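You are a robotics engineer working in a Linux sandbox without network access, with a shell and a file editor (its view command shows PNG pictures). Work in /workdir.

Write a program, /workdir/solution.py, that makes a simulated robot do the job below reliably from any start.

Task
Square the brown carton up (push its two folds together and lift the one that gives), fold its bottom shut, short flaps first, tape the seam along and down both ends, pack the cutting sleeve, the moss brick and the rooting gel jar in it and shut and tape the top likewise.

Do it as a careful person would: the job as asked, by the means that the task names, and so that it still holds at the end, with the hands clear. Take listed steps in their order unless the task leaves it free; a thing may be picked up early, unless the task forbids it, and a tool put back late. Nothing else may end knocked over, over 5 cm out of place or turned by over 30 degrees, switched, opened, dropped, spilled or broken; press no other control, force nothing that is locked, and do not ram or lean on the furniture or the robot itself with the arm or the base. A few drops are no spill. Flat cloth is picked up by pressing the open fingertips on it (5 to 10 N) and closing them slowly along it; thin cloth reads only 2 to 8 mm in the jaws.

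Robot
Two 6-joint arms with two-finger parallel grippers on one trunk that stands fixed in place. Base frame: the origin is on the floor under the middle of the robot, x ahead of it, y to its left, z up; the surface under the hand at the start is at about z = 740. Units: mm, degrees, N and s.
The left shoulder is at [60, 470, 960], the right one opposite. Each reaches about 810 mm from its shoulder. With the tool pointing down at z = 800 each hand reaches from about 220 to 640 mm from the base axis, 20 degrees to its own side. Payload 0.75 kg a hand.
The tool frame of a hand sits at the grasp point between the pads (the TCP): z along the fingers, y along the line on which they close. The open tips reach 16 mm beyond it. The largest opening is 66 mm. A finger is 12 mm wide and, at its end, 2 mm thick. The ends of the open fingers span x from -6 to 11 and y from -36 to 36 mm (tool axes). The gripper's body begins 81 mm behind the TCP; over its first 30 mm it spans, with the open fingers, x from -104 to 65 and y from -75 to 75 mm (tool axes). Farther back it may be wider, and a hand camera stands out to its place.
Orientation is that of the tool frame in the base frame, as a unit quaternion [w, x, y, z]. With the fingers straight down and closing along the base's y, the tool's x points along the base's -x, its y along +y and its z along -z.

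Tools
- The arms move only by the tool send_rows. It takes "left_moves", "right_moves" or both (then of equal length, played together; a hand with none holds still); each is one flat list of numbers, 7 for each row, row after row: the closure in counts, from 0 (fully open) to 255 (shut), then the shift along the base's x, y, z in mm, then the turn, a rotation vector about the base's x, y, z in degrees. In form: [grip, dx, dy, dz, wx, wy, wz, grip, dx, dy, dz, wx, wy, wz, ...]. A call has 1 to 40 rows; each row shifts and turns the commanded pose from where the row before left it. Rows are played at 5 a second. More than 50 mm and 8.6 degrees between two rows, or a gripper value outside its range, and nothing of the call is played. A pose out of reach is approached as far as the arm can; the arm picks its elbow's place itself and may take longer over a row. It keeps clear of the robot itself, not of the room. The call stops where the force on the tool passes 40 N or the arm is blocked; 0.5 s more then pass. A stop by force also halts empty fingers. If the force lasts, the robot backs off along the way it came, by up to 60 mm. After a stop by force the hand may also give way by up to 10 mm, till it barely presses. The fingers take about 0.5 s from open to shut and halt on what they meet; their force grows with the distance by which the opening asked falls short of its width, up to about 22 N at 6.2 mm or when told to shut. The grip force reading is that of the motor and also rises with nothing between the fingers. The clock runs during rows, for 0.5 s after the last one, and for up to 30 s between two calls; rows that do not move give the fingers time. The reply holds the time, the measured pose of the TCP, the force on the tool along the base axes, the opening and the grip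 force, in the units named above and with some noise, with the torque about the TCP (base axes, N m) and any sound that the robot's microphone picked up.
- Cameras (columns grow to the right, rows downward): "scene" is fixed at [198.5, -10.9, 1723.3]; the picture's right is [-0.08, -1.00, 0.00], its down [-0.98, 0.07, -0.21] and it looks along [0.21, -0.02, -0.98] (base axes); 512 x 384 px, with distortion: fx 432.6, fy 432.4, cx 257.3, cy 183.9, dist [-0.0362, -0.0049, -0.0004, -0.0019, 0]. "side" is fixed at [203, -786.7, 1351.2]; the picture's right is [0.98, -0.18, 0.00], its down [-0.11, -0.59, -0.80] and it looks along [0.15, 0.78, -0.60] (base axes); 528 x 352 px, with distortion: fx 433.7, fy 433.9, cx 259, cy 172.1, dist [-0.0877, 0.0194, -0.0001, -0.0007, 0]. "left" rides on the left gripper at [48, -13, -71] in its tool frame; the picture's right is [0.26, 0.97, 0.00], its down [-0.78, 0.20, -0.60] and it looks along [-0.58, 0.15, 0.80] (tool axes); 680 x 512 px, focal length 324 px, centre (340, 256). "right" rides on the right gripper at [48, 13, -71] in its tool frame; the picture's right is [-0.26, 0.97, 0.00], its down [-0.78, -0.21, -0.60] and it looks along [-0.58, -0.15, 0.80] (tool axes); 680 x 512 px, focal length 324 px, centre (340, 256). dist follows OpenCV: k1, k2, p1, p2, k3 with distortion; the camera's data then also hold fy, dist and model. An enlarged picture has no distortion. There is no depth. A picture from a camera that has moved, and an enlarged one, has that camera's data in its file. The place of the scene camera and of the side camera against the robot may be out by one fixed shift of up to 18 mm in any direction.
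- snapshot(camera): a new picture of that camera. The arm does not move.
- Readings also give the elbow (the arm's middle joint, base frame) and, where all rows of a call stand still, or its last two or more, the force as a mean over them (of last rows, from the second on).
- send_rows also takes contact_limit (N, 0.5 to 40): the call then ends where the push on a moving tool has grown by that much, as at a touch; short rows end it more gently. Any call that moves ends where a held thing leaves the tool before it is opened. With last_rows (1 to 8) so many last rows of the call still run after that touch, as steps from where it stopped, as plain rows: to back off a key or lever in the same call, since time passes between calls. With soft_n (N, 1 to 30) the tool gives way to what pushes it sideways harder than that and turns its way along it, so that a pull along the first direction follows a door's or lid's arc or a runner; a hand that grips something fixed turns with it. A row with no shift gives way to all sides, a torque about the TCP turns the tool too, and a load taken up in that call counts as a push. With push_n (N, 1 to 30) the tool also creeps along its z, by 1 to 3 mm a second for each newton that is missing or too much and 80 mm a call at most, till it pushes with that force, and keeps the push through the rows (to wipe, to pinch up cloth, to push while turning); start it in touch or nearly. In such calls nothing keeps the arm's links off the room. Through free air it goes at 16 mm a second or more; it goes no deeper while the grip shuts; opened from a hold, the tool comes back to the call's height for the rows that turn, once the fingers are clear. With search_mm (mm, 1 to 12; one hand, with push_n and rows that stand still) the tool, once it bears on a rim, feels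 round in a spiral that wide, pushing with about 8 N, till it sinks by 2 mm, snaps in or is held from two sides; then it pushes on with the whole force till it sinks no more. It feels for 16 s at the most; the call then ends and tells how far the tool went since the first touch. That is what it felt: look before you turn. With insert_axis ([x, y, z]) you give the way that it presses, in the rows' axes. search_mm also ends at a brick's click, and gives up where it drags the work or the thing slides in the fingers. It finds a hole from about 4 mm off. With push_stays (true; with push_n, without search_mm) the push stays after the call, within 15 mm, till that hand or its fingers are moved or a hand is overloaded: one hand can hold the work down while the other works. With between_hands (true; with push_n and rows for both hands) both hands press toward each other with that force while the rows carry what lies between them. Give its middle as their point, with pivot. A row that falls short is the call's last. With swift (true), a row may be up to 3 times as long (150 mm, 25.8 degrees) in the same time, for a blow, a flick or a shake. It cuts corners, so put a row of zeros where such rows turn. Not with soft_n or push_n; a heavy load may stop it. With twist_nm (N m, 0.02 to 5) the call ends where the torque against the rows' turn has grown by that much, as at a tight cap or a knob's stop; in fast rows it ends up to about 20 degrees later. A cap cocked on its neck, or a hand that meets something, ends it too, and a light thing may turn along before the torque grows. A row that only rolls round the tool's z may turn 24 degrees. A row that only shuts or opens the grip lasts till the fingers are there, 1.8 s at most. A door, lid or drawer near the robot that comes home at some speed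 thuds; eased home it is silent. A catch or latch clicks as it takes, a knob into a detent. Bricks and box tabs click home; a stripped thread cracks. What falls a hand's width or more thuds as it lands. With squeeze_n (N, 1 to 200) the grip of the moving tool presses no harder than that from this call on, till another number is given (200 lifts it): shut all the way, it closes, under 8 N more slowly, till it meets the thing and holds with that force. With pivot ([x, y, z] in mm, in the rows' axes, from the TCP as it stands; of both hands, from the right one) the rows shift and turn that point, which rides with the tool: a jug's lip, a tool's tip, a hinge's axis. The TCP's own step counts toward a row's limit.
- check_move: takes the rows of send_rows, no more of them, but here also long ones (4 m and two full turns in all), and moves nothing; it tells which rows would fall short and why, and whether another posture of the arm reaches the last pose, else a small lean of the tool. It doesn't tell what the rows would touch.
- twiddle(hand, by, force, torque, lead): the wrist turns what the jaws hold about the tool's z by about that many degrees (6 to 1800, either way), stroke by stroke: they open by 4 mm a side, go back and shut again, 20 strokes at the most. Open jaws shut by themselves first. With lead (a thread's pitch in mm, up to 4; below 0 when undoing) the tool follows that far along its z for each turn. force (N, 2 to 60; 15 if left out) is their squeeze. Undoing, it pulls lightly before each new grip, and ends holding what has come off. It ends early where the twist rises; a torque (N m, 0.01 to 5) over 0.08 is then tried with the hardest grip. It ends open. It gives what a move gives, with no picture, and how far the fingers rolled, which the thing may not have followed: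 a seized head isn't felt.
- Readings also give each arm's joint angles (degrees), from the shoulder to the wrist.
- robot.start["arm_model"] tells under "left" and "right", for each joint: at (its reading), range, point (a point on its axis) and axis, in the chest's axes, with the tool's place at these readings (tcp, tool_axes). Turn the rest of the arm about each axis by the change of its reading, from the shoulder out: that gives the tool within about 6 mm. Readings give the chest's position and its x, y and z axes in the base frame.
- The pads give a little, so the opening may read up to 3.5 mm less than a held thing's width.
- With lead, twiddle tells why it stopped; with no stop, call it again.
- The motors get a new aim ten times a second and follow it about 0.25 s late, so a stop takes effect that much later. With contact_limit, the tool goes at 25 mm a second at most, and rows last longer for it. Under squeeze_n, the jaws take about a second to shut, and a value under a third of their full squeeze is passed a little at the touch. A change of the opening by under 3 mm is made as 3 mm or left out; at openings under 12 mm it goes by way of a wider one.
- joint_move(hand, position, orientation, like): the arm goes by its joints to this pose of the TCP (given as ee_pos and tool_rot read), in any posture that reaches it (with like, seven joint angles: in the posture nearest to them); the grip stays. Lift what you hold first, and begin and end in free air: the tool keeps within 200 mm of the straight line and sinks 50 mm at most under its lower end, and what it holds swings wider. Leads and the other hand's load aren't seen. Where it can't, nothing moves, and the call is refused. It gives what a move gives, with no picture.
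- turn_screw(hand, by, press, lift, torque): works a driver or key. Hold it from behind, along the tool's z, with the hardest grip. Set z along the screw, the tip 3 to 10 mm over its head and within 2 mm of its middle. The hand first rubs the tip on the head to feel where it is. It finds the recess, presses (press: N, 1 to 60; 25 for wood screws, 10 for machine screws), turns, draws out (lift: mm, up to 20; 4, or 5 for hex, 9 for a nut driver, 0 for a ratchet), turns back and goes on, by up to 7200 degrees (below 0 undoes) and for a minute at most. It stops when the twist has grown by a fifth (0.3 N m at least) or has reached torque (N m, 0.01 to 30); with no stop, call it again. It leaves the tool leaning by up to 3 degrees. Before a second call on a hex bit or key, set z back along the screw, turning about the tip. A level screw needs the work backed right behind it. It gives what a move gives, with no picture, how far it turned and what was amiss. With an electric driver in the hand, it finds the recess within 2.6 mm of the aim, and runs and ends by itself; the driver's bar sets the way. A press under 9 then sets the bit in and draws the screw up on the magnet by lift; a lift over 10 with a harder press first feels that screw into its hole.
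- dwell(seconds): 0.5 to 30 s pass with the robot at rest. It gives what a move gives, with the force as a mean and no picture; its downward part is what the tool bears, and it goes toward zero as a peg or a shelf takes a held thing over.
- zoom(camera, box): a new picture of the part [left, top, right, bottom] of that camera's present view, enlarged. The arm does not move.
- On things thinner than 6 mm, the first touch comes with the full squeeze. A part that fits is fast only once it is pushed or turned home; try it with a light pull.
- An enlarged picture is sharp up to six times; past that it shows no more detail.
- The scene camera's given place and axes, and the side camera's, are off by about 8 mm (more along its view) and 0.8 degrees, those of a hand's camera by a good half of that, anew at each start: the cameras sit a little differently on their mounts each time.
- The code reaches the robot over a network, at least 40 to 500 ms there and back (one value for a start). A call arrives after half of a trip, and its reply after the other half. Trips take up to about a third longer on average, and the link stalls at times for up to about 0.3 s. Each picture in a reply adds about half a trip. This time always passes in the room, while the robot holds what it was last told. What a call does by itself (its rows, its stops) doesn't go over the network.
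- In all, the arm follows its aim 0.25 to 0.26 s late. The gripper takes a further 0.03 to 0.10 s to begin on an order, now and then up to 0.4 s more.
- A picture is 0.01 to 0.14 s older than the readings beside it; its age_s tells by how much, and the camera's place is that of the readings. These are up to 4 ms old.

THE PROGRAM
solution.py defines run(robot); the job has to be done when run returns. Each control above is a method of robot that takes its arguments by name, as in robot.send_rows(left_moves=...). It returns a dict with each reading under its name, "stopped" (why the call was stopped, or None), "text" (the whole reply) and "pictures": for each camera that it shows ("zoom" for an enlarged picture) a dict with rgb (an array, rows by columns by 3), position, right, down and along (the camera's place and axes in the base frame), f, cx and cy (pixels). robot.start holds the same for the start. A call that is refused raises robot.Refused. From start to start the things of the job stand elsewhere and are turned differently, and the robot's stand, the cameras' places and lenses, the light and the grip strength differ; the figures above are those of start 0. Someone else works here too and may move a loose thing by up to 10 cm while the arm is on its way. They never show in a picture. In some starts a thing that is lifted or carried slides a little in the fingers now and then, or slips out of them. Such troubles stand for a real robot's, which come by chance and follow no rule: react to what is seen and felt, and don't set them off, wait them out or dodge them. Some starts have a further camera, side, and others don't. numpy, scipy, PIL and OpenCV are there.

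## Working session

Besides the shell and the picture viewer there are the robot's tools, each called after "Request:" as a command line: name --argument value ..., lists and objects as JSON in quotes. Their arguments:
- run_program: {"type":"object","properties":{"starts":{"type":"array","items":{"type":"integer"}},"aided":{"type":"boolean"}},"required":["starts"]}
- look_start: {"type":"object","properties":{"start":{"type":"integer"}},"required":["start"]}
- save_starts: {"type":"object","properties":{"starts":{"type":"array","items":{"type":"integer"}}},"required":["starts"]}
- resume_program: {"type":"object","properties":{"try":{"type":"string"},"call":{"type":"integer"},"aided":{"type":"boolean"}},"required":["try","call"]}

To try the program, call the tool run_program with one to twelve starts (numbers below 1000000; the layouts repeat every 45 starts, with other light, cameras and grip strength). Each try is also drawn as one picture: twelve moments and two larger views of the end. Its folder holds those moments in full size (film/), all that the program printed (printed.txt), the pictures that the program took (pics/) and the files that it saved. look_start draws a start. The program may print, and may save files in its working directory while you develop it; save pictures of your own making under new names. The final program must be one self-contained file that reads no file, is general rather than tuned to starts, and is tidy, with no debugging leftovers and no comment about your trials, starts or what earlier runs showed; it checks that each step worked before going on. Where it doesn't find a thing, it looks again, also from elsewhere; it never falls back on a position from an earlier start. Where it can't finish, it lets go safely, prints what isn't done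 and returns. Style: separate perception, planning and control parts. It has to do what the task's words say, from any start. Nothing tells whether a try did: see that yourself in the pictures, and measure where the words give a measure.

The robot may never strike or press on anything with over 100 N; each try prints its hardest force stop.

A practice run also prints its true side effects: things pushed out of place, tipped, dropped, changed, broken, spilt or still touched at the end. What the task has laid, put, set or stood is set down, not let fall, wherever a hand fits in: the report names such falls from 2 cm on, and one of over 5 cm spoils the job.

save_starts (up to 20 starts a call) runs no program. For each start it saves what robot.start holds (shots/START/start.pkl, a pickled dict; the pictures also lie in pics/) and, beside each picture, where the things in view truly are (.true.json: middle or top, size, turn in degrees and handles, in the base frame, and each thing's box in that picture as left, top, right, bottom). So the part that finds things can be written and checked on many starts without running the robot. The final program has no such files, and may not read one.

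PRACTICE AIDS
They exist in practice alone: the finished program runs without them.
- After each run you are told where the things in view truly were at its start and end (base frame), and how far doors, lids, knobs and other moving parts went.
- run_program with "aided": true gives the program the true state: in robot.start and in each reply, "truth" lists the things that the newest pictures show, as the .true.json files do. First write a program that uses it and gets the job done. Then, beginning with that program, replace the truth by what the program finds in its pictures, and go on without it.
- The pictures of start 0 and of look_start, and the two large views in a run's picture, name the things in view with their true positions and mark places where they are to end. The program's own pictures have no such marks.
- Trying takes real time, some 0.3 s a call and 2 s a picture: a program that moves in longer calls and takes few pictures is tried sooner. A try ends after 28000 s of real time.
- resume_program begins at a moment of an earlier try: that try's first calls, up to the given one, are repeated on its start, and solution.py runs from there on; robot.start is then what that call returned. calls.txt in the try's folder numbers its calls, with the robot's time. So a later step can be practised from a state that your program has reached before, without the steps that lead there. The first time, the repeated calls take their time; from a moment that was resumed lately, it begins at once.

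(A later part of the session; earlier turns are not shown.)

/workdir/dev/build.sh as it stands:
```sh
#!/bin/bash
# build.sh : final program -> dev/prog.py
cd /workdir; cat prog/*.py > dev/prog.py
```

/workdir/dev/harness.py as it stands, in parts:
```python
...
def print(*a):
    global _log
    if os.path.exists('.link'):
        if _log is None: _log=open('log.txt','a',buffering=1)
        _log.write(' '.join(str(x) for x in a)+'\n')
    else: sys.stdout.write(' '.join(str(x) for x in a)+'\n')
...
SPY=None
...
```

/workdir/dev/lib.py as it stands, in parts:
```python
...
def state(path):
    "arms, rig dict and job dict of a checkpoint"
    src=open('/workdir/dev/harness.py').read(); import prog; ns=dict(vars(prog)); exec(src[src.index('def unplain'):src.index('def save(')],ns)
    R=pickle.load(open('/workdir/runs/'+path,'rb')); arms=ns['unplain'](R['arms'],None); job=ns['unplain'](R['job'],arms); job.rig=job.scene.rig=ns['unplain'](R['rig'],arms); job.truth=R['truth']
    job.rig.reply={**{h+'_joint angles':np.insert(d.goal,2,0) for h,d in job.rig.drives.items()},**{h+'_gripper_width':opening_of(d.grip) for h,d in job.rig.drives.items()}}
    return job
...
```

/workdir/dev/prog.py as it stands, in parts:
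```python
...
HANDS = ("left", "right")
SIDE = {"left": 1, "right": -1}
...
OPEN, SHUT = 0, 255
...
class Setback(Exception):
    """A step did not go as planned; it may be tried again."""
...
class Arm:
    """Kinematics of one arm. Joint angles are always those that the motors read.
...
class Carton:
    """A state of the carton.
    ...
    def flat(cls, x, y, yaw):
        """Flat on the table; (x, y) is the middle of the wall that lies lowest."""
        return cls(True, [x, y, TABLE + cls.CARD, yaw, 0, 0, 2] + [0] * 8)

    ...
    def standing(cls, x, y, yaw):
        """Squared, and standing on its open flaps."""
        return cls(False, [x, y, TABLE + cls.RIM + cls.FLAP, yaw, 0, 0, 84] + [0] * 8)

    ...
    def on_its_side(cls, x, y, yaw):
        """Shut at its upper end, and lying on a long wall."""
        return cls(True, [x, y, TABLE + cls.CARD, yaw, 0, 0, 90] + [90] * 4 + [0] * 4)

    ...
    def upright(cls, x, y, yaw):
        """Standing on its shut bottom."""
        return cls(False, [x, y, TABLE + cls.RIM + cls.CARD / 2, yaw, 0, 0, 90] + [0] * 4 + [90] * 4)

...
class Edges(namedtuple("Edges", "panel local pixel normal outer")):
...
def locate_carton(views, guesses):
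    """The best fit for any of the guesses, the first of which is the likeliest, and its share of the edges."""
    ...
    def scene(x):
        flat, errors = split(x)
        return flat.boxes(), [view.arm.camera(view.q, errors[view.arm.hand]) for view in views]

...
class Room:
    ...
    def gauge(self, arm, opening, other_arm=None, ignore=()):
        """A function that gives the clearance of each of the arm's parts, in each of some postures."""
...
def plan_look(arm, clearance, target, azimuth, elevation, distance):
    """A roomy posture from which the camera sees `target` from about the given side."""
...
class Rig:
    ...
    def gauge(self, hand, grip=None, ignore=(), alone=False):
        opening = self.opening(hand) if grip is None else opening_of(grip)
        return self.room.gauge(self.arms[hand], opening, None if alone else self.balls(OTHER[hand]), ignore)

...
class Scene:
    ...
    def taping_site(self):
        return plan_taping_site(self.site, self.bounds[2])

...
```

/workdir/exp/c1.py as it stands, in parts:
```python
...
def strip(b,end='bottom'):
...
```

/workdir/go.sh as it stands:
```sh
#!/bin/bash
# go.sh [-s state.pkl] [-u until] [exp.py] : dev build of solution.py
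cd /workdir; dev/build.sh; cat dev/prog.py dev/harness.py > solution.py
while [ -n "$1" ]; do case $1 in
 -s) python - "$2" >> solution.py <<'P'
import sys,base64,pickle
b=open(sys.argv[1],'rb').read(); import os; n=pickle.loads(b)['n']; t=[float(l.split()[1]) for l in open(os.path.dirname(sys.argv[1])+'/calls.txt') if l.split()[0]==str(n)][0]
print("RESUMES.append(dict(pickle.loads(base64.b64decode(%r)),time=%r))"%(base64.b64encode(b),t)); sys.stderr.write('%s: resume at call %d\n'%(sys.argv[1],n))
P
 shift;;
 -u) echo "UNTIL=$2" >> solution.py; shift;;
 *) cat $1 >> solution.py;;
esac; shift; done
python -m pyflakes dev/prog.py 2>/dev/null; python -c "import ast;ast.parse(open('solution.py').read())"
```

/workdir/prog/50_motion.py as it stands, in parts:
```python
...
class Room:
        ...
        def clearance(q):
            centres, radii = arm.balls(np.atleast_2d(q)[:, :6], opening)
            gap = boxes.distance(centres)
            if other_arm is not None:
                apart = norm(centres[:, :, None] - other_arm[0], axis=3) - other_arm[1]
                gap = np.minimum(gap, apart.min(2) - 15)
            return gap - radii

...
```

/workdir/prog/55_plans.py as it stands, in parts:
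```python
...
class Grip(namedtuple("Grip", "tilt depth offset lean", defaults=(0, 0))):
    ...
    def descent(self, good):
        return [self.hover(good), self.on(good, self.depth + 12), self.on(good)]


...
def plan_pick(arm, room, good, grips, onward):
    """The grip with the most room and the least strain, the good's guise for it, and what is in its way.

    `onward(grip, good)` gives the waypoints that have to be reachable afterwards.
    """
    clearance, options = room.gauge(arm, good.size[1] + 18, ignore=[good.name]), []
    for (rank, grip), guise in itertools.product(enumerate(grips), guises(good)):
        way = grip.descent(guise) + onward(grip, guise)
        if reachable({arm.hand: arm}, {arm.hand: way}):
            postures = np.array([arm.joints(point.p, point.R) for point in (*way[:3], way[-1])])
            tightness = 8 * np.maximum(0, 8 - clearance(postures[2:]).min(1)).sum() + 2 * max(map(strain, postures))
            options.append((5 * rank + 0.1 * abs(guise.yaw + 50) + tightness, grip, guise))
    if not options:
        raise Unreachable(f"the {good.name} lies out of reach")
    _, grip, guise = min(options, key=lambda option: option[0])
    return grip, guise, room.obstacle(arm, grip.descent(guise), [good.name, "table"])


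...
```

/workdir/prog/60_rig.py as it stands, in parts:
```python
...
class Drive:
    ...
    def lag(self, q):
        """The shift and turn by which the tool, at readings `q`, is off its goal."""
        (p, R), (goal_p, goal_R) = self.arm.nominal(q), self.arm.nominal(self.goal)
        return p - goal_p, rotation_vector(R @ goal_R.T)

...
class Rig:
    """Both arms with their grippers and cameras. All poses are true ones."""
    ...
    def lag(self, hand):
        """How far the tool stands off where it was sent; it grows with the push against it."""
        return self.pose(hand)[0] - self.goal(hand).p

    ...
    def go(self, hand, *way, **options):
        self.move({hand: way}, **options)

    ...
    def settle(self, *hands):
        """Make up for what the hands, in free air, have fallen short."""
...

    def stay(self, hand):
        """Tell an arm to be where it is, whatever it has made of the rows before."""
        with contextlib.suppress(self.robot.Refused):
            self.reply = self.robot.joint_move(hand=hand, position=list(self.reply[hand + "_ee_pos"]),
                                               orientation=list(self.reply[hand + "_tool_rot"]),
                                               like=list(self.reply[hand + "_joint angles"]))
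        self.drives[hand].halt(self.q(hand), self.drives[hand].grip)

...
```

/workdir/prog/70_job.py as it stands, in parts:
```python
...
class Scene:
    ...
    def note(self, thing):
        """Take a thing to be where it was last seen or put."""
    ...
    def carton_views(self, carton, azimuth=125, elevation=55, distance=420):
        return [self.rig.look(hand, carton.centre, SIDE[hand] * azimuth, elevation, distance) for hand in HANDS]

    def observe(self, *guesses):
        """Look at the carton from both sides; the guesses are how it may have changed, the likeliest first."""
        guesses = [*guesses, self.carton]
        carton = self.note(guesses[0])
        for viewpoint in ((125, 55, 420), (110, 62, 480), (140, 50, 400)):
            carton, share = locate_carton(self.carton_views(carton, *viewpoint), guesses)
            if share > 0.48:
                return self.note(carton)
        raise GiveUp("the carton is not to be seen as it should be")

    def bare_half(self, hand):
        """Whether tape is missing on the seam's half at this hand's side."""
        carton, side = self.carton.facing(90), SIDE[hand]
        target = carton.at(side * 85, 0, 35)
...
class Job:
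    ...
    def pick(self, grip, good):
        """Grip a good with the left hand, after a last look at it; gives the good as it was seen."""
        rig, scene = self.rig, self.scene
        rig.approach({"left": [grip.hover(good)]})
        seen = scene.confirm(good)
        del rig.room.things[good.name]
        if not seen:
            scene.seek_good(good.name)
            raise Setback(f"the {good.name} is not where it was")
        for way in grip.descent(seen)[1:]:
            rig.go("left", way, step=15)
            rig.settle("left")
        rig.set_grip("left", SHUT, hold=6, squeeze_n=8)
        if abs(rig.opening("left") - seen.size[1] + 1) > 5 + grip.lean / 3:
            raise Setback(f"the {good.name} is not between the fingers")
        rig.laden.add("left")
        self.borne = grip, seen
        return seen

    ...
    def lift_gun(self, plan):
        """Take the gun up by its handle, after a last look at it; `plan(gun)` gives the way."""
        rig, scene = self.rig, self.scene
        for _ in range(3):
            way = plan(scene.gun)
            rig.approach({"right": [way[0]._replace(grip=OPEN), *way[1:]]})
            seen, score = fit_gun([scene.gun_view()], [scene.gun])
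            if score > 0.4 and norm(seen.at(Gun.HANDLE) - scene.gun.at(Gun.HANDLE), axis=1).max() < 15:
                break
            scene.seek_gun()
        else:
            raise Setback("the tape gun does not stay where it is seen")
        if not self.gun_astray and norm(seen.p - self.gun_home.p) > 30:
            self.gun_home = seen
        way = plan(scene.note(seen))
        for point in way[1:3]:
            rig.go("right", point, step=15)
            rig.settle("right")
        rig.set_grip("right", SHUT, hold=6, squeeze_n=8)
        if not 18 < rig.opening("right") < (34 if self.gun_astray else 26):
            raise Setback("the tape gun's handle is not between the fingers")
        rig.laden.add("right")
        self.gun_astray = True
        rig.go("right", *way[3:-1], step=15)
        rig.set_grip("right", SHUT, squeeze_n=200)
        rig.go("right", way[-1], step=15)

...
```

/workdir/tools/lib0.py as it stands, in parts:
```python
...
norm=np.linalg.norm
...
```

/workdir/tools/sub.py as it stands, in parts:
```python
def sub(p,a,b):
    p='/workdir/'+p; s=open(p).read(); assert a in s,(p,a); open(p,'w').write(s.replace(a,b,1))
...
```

```bash
cd /workdir && grep -h " EST " runs/119_start*/log.txt runs/113_start*/log.txt runs/111_start*/log.txt | python -c "
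import sys,re
import numpy as np
v=[]
for l in sys.stdin:
    m=re.search(r'\] (0\.\d+)',l[l.index('EST'):])
    v.append((float(m.group(1)),l.strip()))
a=np.array([x for x,_ in v]); print(len(a),np.histogram(a,bins=np.arange(0.2,1.01,0.04)))
for x,l in sorted(v)[:25]: print(l[:190])
"
```

```text
1302 (array([  0,   0,   0,   0,   0,   1,   0,   6,  24,  82, 111, 217, 279,
       181, 168, 117,  27,  24,  48,  17]), array([0.2 , 0.24, 0.28, 0.32, 0.36, 0.4 , 0.44, 0.48, 0.52, 0.56, 0.6 ,
       0.64, 0.68, 0.72, 0.76, 0.8 , 0.84, 0.88, 0.92, 0.96, 1.  ]))
[835] EST 0 [391.4 -42.  793.   89.5  90.3] [93.  92.5 92.  92.6] 0.43
[459] EST 0 [373.1 -14.3 866.2  89.4  90. ] [96.6 93.6 96.7 96.7] 0.49 ERR [-0.7 -1.3  0.2 -0.   0. ] [ 5.9 -2.4  6.   0.5]
[446] EST 0 [387.9 -51.2 866.8  88.4  89.7] [94.7 93.6 93.5 96.7] 0.5 ERR [-0.6 -1.3  0.8 -0.   0. ] [ 4.  -2.4  2.8  0.4]
[924] EST 0 [387.7 -41.1 793.8  90.8  89.7] [91.5 98.8 88.3 92.3] 0.5 ERR [ 2.5  1.1  1.8 -0.4  0. ] [ 0.8  0.3 -2.5 -4.6]
[754] EST 0 [387.4 -38.3 795.   89.6  90.3] [92.3 98.1 91.1 94.7] 0.51
[860] EST 0 [386.9 -46.3 794.2  88.7  90.3] [91.6 93.5 90.1 94.4] 0.51
[871] EST 0 [389.8 -36.9 792.   89.2  90.2] [89.8 94.7 88.8 98.1] 0.51
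[578] EST 0 [374.   27.9 792.4  91.2  90.8] [-0.5 -1.5  3.5  1.7] 0.52
[832] EST 0 [370.6 -16.9 793.4  89.1  89.2] [-1.  78.6 -1.1 11.4] 0.52
[877] EST 0 [383.8 -57.4 792.5 225.2  90.6] [88.8 93.3 84.  98.2] 0.52 ERR [-0.2  1.3  0.5 -0.4  0. ] [-1.6  0.3 -6.6  2.1]
[1034] EST 0 [389.7 -43.9 795.4  90.2  90.1] [92.6 94.  92.8 97.2] 0.53 ERR [-0.4  0.8  3.4  0.3  0. ] [ 1.9 -1.8  2.1  0.9]
[689] EST 0 [387.3 -55.2 789.3  89.5  89.3] [54.2 93.3 51.3 94. ] 0.53
[892] EST 0 [392.  -42.6 792.6  92.1  89.2] [91.2 95.4 90.1 98.5] 0.53
[487] EST 0 [386.5 -51.3 868.9  90.2  90.5] [92.8 94.4 93.7 94.6] 0.54
[622] EST 0 [377.1 -16.5 790.7  90.6  89.2] [-1.2 95.9 -0.2 92.4] 0.54
[728] EST 0 [387.3 -42.2 790.5  89.6  90.4] [91.6 92.6 88.9 92.5] 0.54
[746] EST 0 [387.  -44.8 792.6  89.7  89.5] [92.  93.3 89.8 94. ] 0.54
[817] EST 0 [388.6 -44.7 792.8  88.5  91.6] [89.1 97.2 87.7 94.4] 0.54
[845] EST 0 [392.1 -40.3 792.7  91.4  89.4] [91.4 96.6 88.5 97.6] 0.54
[856] EST 0 [388.4 -46.6 791.9  89.8  90.3] [89.6 98.4 85.8 95.3] 0.54 ERR [ 1.  -0.2 -0.1  0.1  0. ] [-1.1  1.9 -4.9 -0.9]
[861] EST 0 [389.1 -43.6 794.7  90.   89.3] [91.2 95.3 90.4 91.3] 0.54
[885] EST 0 [391.  -41.5 794.   90.2  89.8] [91.4 94.1 88.2 93.4] 0.54
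[476] EST 0 [371.1 -15.3 866.7  89.9  91.5] [91.4 97.1 90.9 97.6] 0.55
[485] EST 0 [373.6 -14.3 866.2  89.9  90.3] [91.1 99.2 89.2 98.4] 0.55
[551] EST 0 [374.1  27.2 790.7  91.   91.3] [-1.  -1.7  3.2  0.9] 0.55
```

```bash
cd /workdir && PYTHONPATH=tools python - <<'E'
from sub import *
sub('prog/55_plans.py',"""            tightness = 8 * np.maximum(0, 8 - clearance(postures[2:]).min(1)).sum() + 2 * max(map(strain, postures))
""","""            tightness = 8 * np.maximum(0, 8 - clearance(postures[2:]).min(1)).sum() + 2 * max(map(strain, postures))
            tightness += 20 * max(0, 5 - np.minimum(postures - Arm.LOW, Arm.HIGH - postures).min())
""")
sub('prog/60_rig.py',"""    def stay(self, hand):
""","""    def come_down(self, hand, *way):
        \"\"\"Lower an open hand exactly onto each waypoint in turn, unless it lands on something.\"\"\"
        for point in way:
            self.go(hand, point, step=15)
            if self.lag(hand)[2] > 9:
                raise Setback(f"the {hand} hand lands on something")
            self.settle(hand)

    def stay(self, hand):
""")
sub('prog/70_job.py',"""        for way in grip.descent(seen)[1:]:
            rig.go("left", way, step=15)
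            rig.settle("left")
""","""        rig.come_down("left", *grip.descent(seen)[1:])
""")
sub('prog/70_job.py',"""        for point in way[1:3]:
            rig.go("right", point, step=15)
            rig.settle("right")
""","""        rig.come_down("right", *way[1:3])
""")
sub('prog/70_job.py',"""        \"\"\"Look at the carton from both sides; the guesses are how it may have changed, the likeliest first.\"\"\"
        guesses = [*guesses, self.carton]
        carton = self.note(guesses[0])
        for viewpoint in ((125, 55, 420), (110, 62, 480), (140, 50, 400)):
            carton, share = locate_carton(self.carton_views(carton, *viewpoint), guesses)
            if share > 0.48:
                return self.note(carton)
""","""        \"\"\"Look at the carton from both sides; the guesses are how it may have changed, the likeliest first.

        A faint fit is believed once a look from elsewhere agrees with it.
        \"\"\"
        guesses, earlier = [*guesses, self.carton], []
        carton = self.note(guesses[0])
        for viewpoint in ((125, 55, 420), (110, 62, 480), (140, 50, 400), (95, 50, 400)):
            carton, share = locate_carton(self.carton_views(carton, *viewpoint), guesses)
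            if share > 0.48 or share > 0.38 and any(norm(carton.place - place) < 5 for place in earlier):
                return self.note(carton)
            earlier.append(carton.place)
""")
E
cat >> dev/harness.py <<'E'
_settle=Rig.settle
def _s(self,*hands):
    if sys._getframe(1).f_code.co_name=='come_down' and norm(self.lag(hands[0]))>4: print(f'[{SPY.n}] comedown lag',hands[0],self.lag(hands[0]))
    return _settle(self,*hands)
Rig.settle=_s
E
dev/build.sh; cd dev; sed -n 1,200p t_all.py | head -70; grep -n "def plan_look" -A32 ../prog/50_motion.py
```

```text
"planning only: every saved layout, goods parked and packed, optionally displaced"
import sys; exec(open('mc_base.py').read())
runs={}
for r in sorted(glob.glob('/workdir/runs/*_start*/st_00.pkl')):
    n,k=r.split('/')[-2].split('_start')
    if int(n)>=99: runs[int(k)]=r.split('/')[-2]
bad=0;tot=0
for k,run in sorted(runs.items()):
  for rep in range(N):
    try: job=state(run+'/st_00.pkl'); scene=job.scene; scene.bounds[2]
    except Exception as e: print(run,'skip',repr(e)); break
    LOG.clear(); S.update(w=40,name=None); names=list(Good.SIZES); when=rng.integers(4) if rep or int(sys.argv[1]) else -1; what=''
    def shove(k):
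        global what
        name=names[rng.integers(k,3)]
        for _ in range(200):
            g=scene.goods[name]; g=g._replace(place=g.place+heading(rng.uniform(0,360))*rng.uniform(40,100),yaw=g.yaw+rng.uniform(-15,15))
            pts=g.place+up(5)+np.array([(x,y,0) for x in np.linspace(-1,1,9) for y in np.linspace(-1,1,5)])*g.size/2@Rz(g.yaw).T
            if min(b.distance(pts).min() for n,b in job.rig.room.things.items() if n not in('table',name,'clutter'))>8 and min(b.room(pts).min() for b in scene.bounds)>5: scene.note(g); what=f'{name.split()[-1]} {g.place[:2].round()} {g.yaw:.0f}'; return
    t0=time.time(); tot+=1
    try:
        if when==0: shove(0)
        job.make_room(); parked=[(*g.place[:2].round().astype(int).tolist(),round(g.yaw)) for g in scene.goods.values()]
        job.rig.rest(); scene.note(Carton.upright(*(scene.site+PACKING_OFFSET)[:2],90))
        for i,n in enumerate(names):
            if when==i+1: shove(i)
            job.attempt('pack',lambda:job.stow(n),lambda:scene.shows_packed(n),8); del scene.goods[n]
    except (GiveUp,Setback) as e: LOG.append('GIVEUP '+str(e)); parked=None
    b=any(w in ' '.join(LOG) for w in('HIT','GIVE','Trying')); bad+=b
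    if b or when<0: print(run,when,what,'foot',scene.bounds[2].middle[0],'left',scene.bounds[1].middle[1],parked,len(LOG),[x for j,x in enumerate(LOG) if x not in LOG[:j]][:8] if b else '',round(time.time()-t0),flush=True)
print('bad',bad,'of',tot)
199:def plan_look(arm, clearance, target, azimuth, elevation, distance):
200-    """A roomy posture from which the camera sees `target` from about the given side."""
201-    rest, options = rest_posture(arm), []
202-    for da, de, scale, roll in itertools.product((0, -20, 20), (0, -10, 10), (1, 0.85, 1.15), range(-120, 121, 30)):
203-        try:
204-            q = posture_looking(arm, target, heading(azimuth + da, elevation + de) * distance * scale, roll)
205-        except Unreachable:
206-            continue
207-        options.append((abs(da) + 2 * abs(de) + 120 * abs(scale - 1) + 0.15 * np.abs(q - rest)[3:].sum() + strain(q), q))
208-    for _, q in sorted(options, key=lambda option: option[0]):
209-        if clearance(q).min() > 35:
210-            return q
211-    raise Unreachable(f"the {arm.hand} camera finds no place to look from")
212-
213-
214-def plan_calibration(arm, clearance, target, start, random, count=14):
215-    """Postures that look at `target` and differ in every joint, in a short order of visit."""
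216-    options = []
217-    for _ in range(4000):
218-        offset = heading(random.uniform(0, 360), random.uniform(35, 88)) * random.uniform(270, 430)
219-        try:
220-            q = posture_looking(arm, target, offset, random.uniform(-130, 130), random.uniform((-0.3, -0.5), (0.3, -0.2)))
221-        except Unreachable:
222-            continue
223-        if not strain(q) and clearance(q).min() > 55:
224-            options.append(q)
225-        if len(options) >= 150:
226-            break
227-    chosen, scale = [start], np.std(options, axis=0)
228-    for _ in range(count):
229-        chosen.append(max(options, key=lambda q: norm((q - chosen) / scale, axis=1).min()))
230-    for i in range(1, count):
231-        chosen[i:] = sorted(chosen[i:], key=lambda q: stride(q, chosen[i - 1]))
```

```bash
cd /workdir/dev && cat > t_v.py <<'E'
exec(open('mc_base.py').read())
for run in ('119_start38','119_start44','119_start67'):
    job=state(run+'/st_00.pkl'); scene=job.scene
    for c in (Carton.upright(*scene.site[:2],90),Carton.standing(*scene.taping_site[:2],90),Carton.flat(425,-110,-90),Carton.on_its_side(370,-15,90)):
        scene.note(c)
        for vp in ((125, 55, 420), (110, 62, 480), (140, 50, 400), (95, 50, 400)):
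            for h in HANDS:
                try: plan_look(job.rig.arms[h],job.rig.gauge(h,OPEN,alone=True),c.centre,SIDE[h]*vp[0],*vp[1:])
                except Unreachable as e: print(run,c.lying,vp,h,e)
print('ok')
E
python t_v.py 1 1; (time python t_all.py 0 1) 2>&1 | tail -50 | cut -c1-200
```

```text
ok
099_start13 -1  foot 586.0 left 340.0 [(485, 250, 0), (355, 250, 0), (270, 250, -150)] 3  4
111_start14 -1  foot 666.0 left 342.0 [(560, 250, 0), (430, 250, 0), (340, 250, 30)] 3  4
111_start15 -1  foot 592.0 left 390.0 [(485, 250, 0), (355, 250, 0), (270, 250, -150)] 3  4
111_start16 -1  foot 642.0 left 386.0 [(545, 250, 0), (415, 250, 0), (325, 250, 30)] 3  4
111_start17 -1  foot 678.0 left 344.0 [(535, 250, 0), (405, 250, 0), (320, 250, 30)] 3  4
111_start18 -1  foot 724.0 left 338.0 [(560, 250, 0), (430, 250, 0), (340, 250, 30)] 3  4
111_start19 -1  foot 636.0 left 442.0 [(540, 280, 0), (410, 250, 0), (320, 250, 30)] 3  4
111_start20 -1  foot 608.0 left 286.0 [(515, 250, 0), (365, 250, 0), (280, 250, -150)] 3  3
099_start21 -1  foot 622.0 left 386.0 [(525, 250, 0), (395, 250, 0), (305, 250, 30)] 3  4
111_start22 -1  foot 652.0 left 486.0 [(565, 250, 0), (440, 250, 0), (335, 250, -120)] 3  4
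111_start23 -1  foot 626.0 left 390.0 [(530, 250, 0), (400, 250, 0), (310, 250, 30)] 3  4
113_start24 -1  foot 670.0 left 438.0 [(560, 250, 0), (430, 250, 0), (340, 250, 30)] 3  4
113_start25 -1  foot 618.0 left 390.0 [(525, 250, 0), (395, 250, 0), (305, 250, 30)] 3  4
099_start26 -1  foot 628.0 left 288.0 [(460, 250, 0), (330, 250, 0), (245, 250, -150)] 3  3
113_start27 -1  foot 652.0 left 438.0 [(555, 280, 0), (425, 250, 0), (335, 250, 30)] 3  4
113_start29 -1  foot 682.0 left 438.0 [(580, 260, 0), (450, 250, 0), (340, 250, -120)] 3  4
113_start30 -1  foot 678.0 left 490.0 [(565, 260, -90), (460, 250, 0), (380, 228, 0)] 2  2
113_start31 -1  foot 634.0 left 388.0 [(505, 250, 0), (375, 250, 0), (290, 250, 30)] 3  4
113_start32 -1  foot 598.0 left 390.0 [(485, 250, 0), (355, 250, 0), (270, 250, -150)] 3  4
113_start34 -1  foot 634.0 left 440.0 [(540, 260, 0), (410, 250, 0), (320, 250, 30)] 3  4
113_start35 -1  foot 704.0 left 486.0 [(560, 260, -90), (460, 250, 0), (378, 214, 0)] 2  2
113_start36 -1  foot 614.0 left 284.0 [(465, 250, 0), (335, 240, 0), (250, 250, -150)] 3  3
113_start37 -1  foot 640.0 left 438.0 [(545, 250, 0), (415, 270, 0), (325, 250, 30)] 3  4
119_start38 -1  foot 602.0 left 390.0 [(475, 250, 0), (345, 250, -90), (260, 250, -150)] 4  6
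099_start39 -1  foot 742.0 left 394.0 [(560, 250, 0), (430, 250, 0), (340, 250, 30)] 3  4
119_start40 -1  foot 622.0 left 388.0 [(525, 250, 0), (395, 250, 0), (305, 250, 30)] 3  4
099_start41 -1  foot 726.0 left 340.0 [(560, 250, 0), (430, 250, 0), (340, 250, 30)] 3  4
119_start42 -1  foot 640.0 left 288.0 [(520, 250, 0), (390, 250, 0), (305, 250, 30)] 3  4
119_start43 -1  foot 670.0 left 386.0 [(560, 250, 0), (430, 250, 0), (340, 250, 30)] 3  4
119_start44 -1  foot 664.0 left 392.0 [(560, 250, 0), (430, 250, 0), (340, 250, 30)] 3  5
107_start45 -1  foot 608.0 left 384.0 [(495, 250, 0), (365, 250, 0), (285, 250, 30)] 3  4
107_start46 -1  foot 668.0 left 442.0 [(560, 250, 0), (430, 270, 0), (340, 250, 30)] 3  4
107_start47 -1  foot 688.0 left 440.0 [(550, 250, 0), (420, 250, 0), (335, 250, 30)] 3  4
107_start48 -1  foot 680.0 left 292.0 [(500, 250, 0), (370, 250, 0), (285, 250, 30)] 3  4
107_start50 -1  foot 664.0 left 342.0 [(560, 250, 0), (430, 250, 0), (340, 250, 30)] 3  4
107_start51 -1  foot 682.0 left 442.0 [(560, 280, 0), (430, 250, 0), (340, 250, 30)] 3  5
107_start53 -1  foot 686.0 left 342.0 [(560, 250, 0), (430, 250, 0), (340, 250, 30)] 3  4
119_start55 -1  foot 598.0 left 340.0 [(505, 250, 0), (375, 250, 0), (285, 250, -150)] 3  4
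119_start67 -1  foot 652.0 left 486.0 [(565, 250, 0), (440, 250, 0), (335, 250, -120)] 3  5
107_start71 -1  foot 628.0 left 290.0 [(460, 250, 0), (330, 250, 0), (245, 250, -150)] 3  3
119_start73 -1  foot 756.0 left 440.0 [(560, 260, 0), (430, 270, 0), (340, 250, 30)] 3  4
119_start78 -1  foot 634.0 left 442.0 [(550, 270, 0), (420, 250, 0), (320, 250, -120)] 3  4
119_start79 -1  foot 632.0 left 438.0 [(535, 260, 0), (405, 250, 0), (315, 250, 30)] 3  4
119_start82 -1  foot 638.0 left 438.0 [(545, 250, 0), (415, 270, 0), (325, 250, 30)] 3  4
119_start90 -1  foot 610.0 left 386.0 [(505, 250, 0), (375, 250, 0), (290, 250, 30)] 3  4
bad 0 of 51

real	3m20.325s
user	3m19.384s
sys	0m0.330s
```

```bash
cd /workdir && ./go.sh && wc -l solution.py
```

```text
2747 solution.py
```

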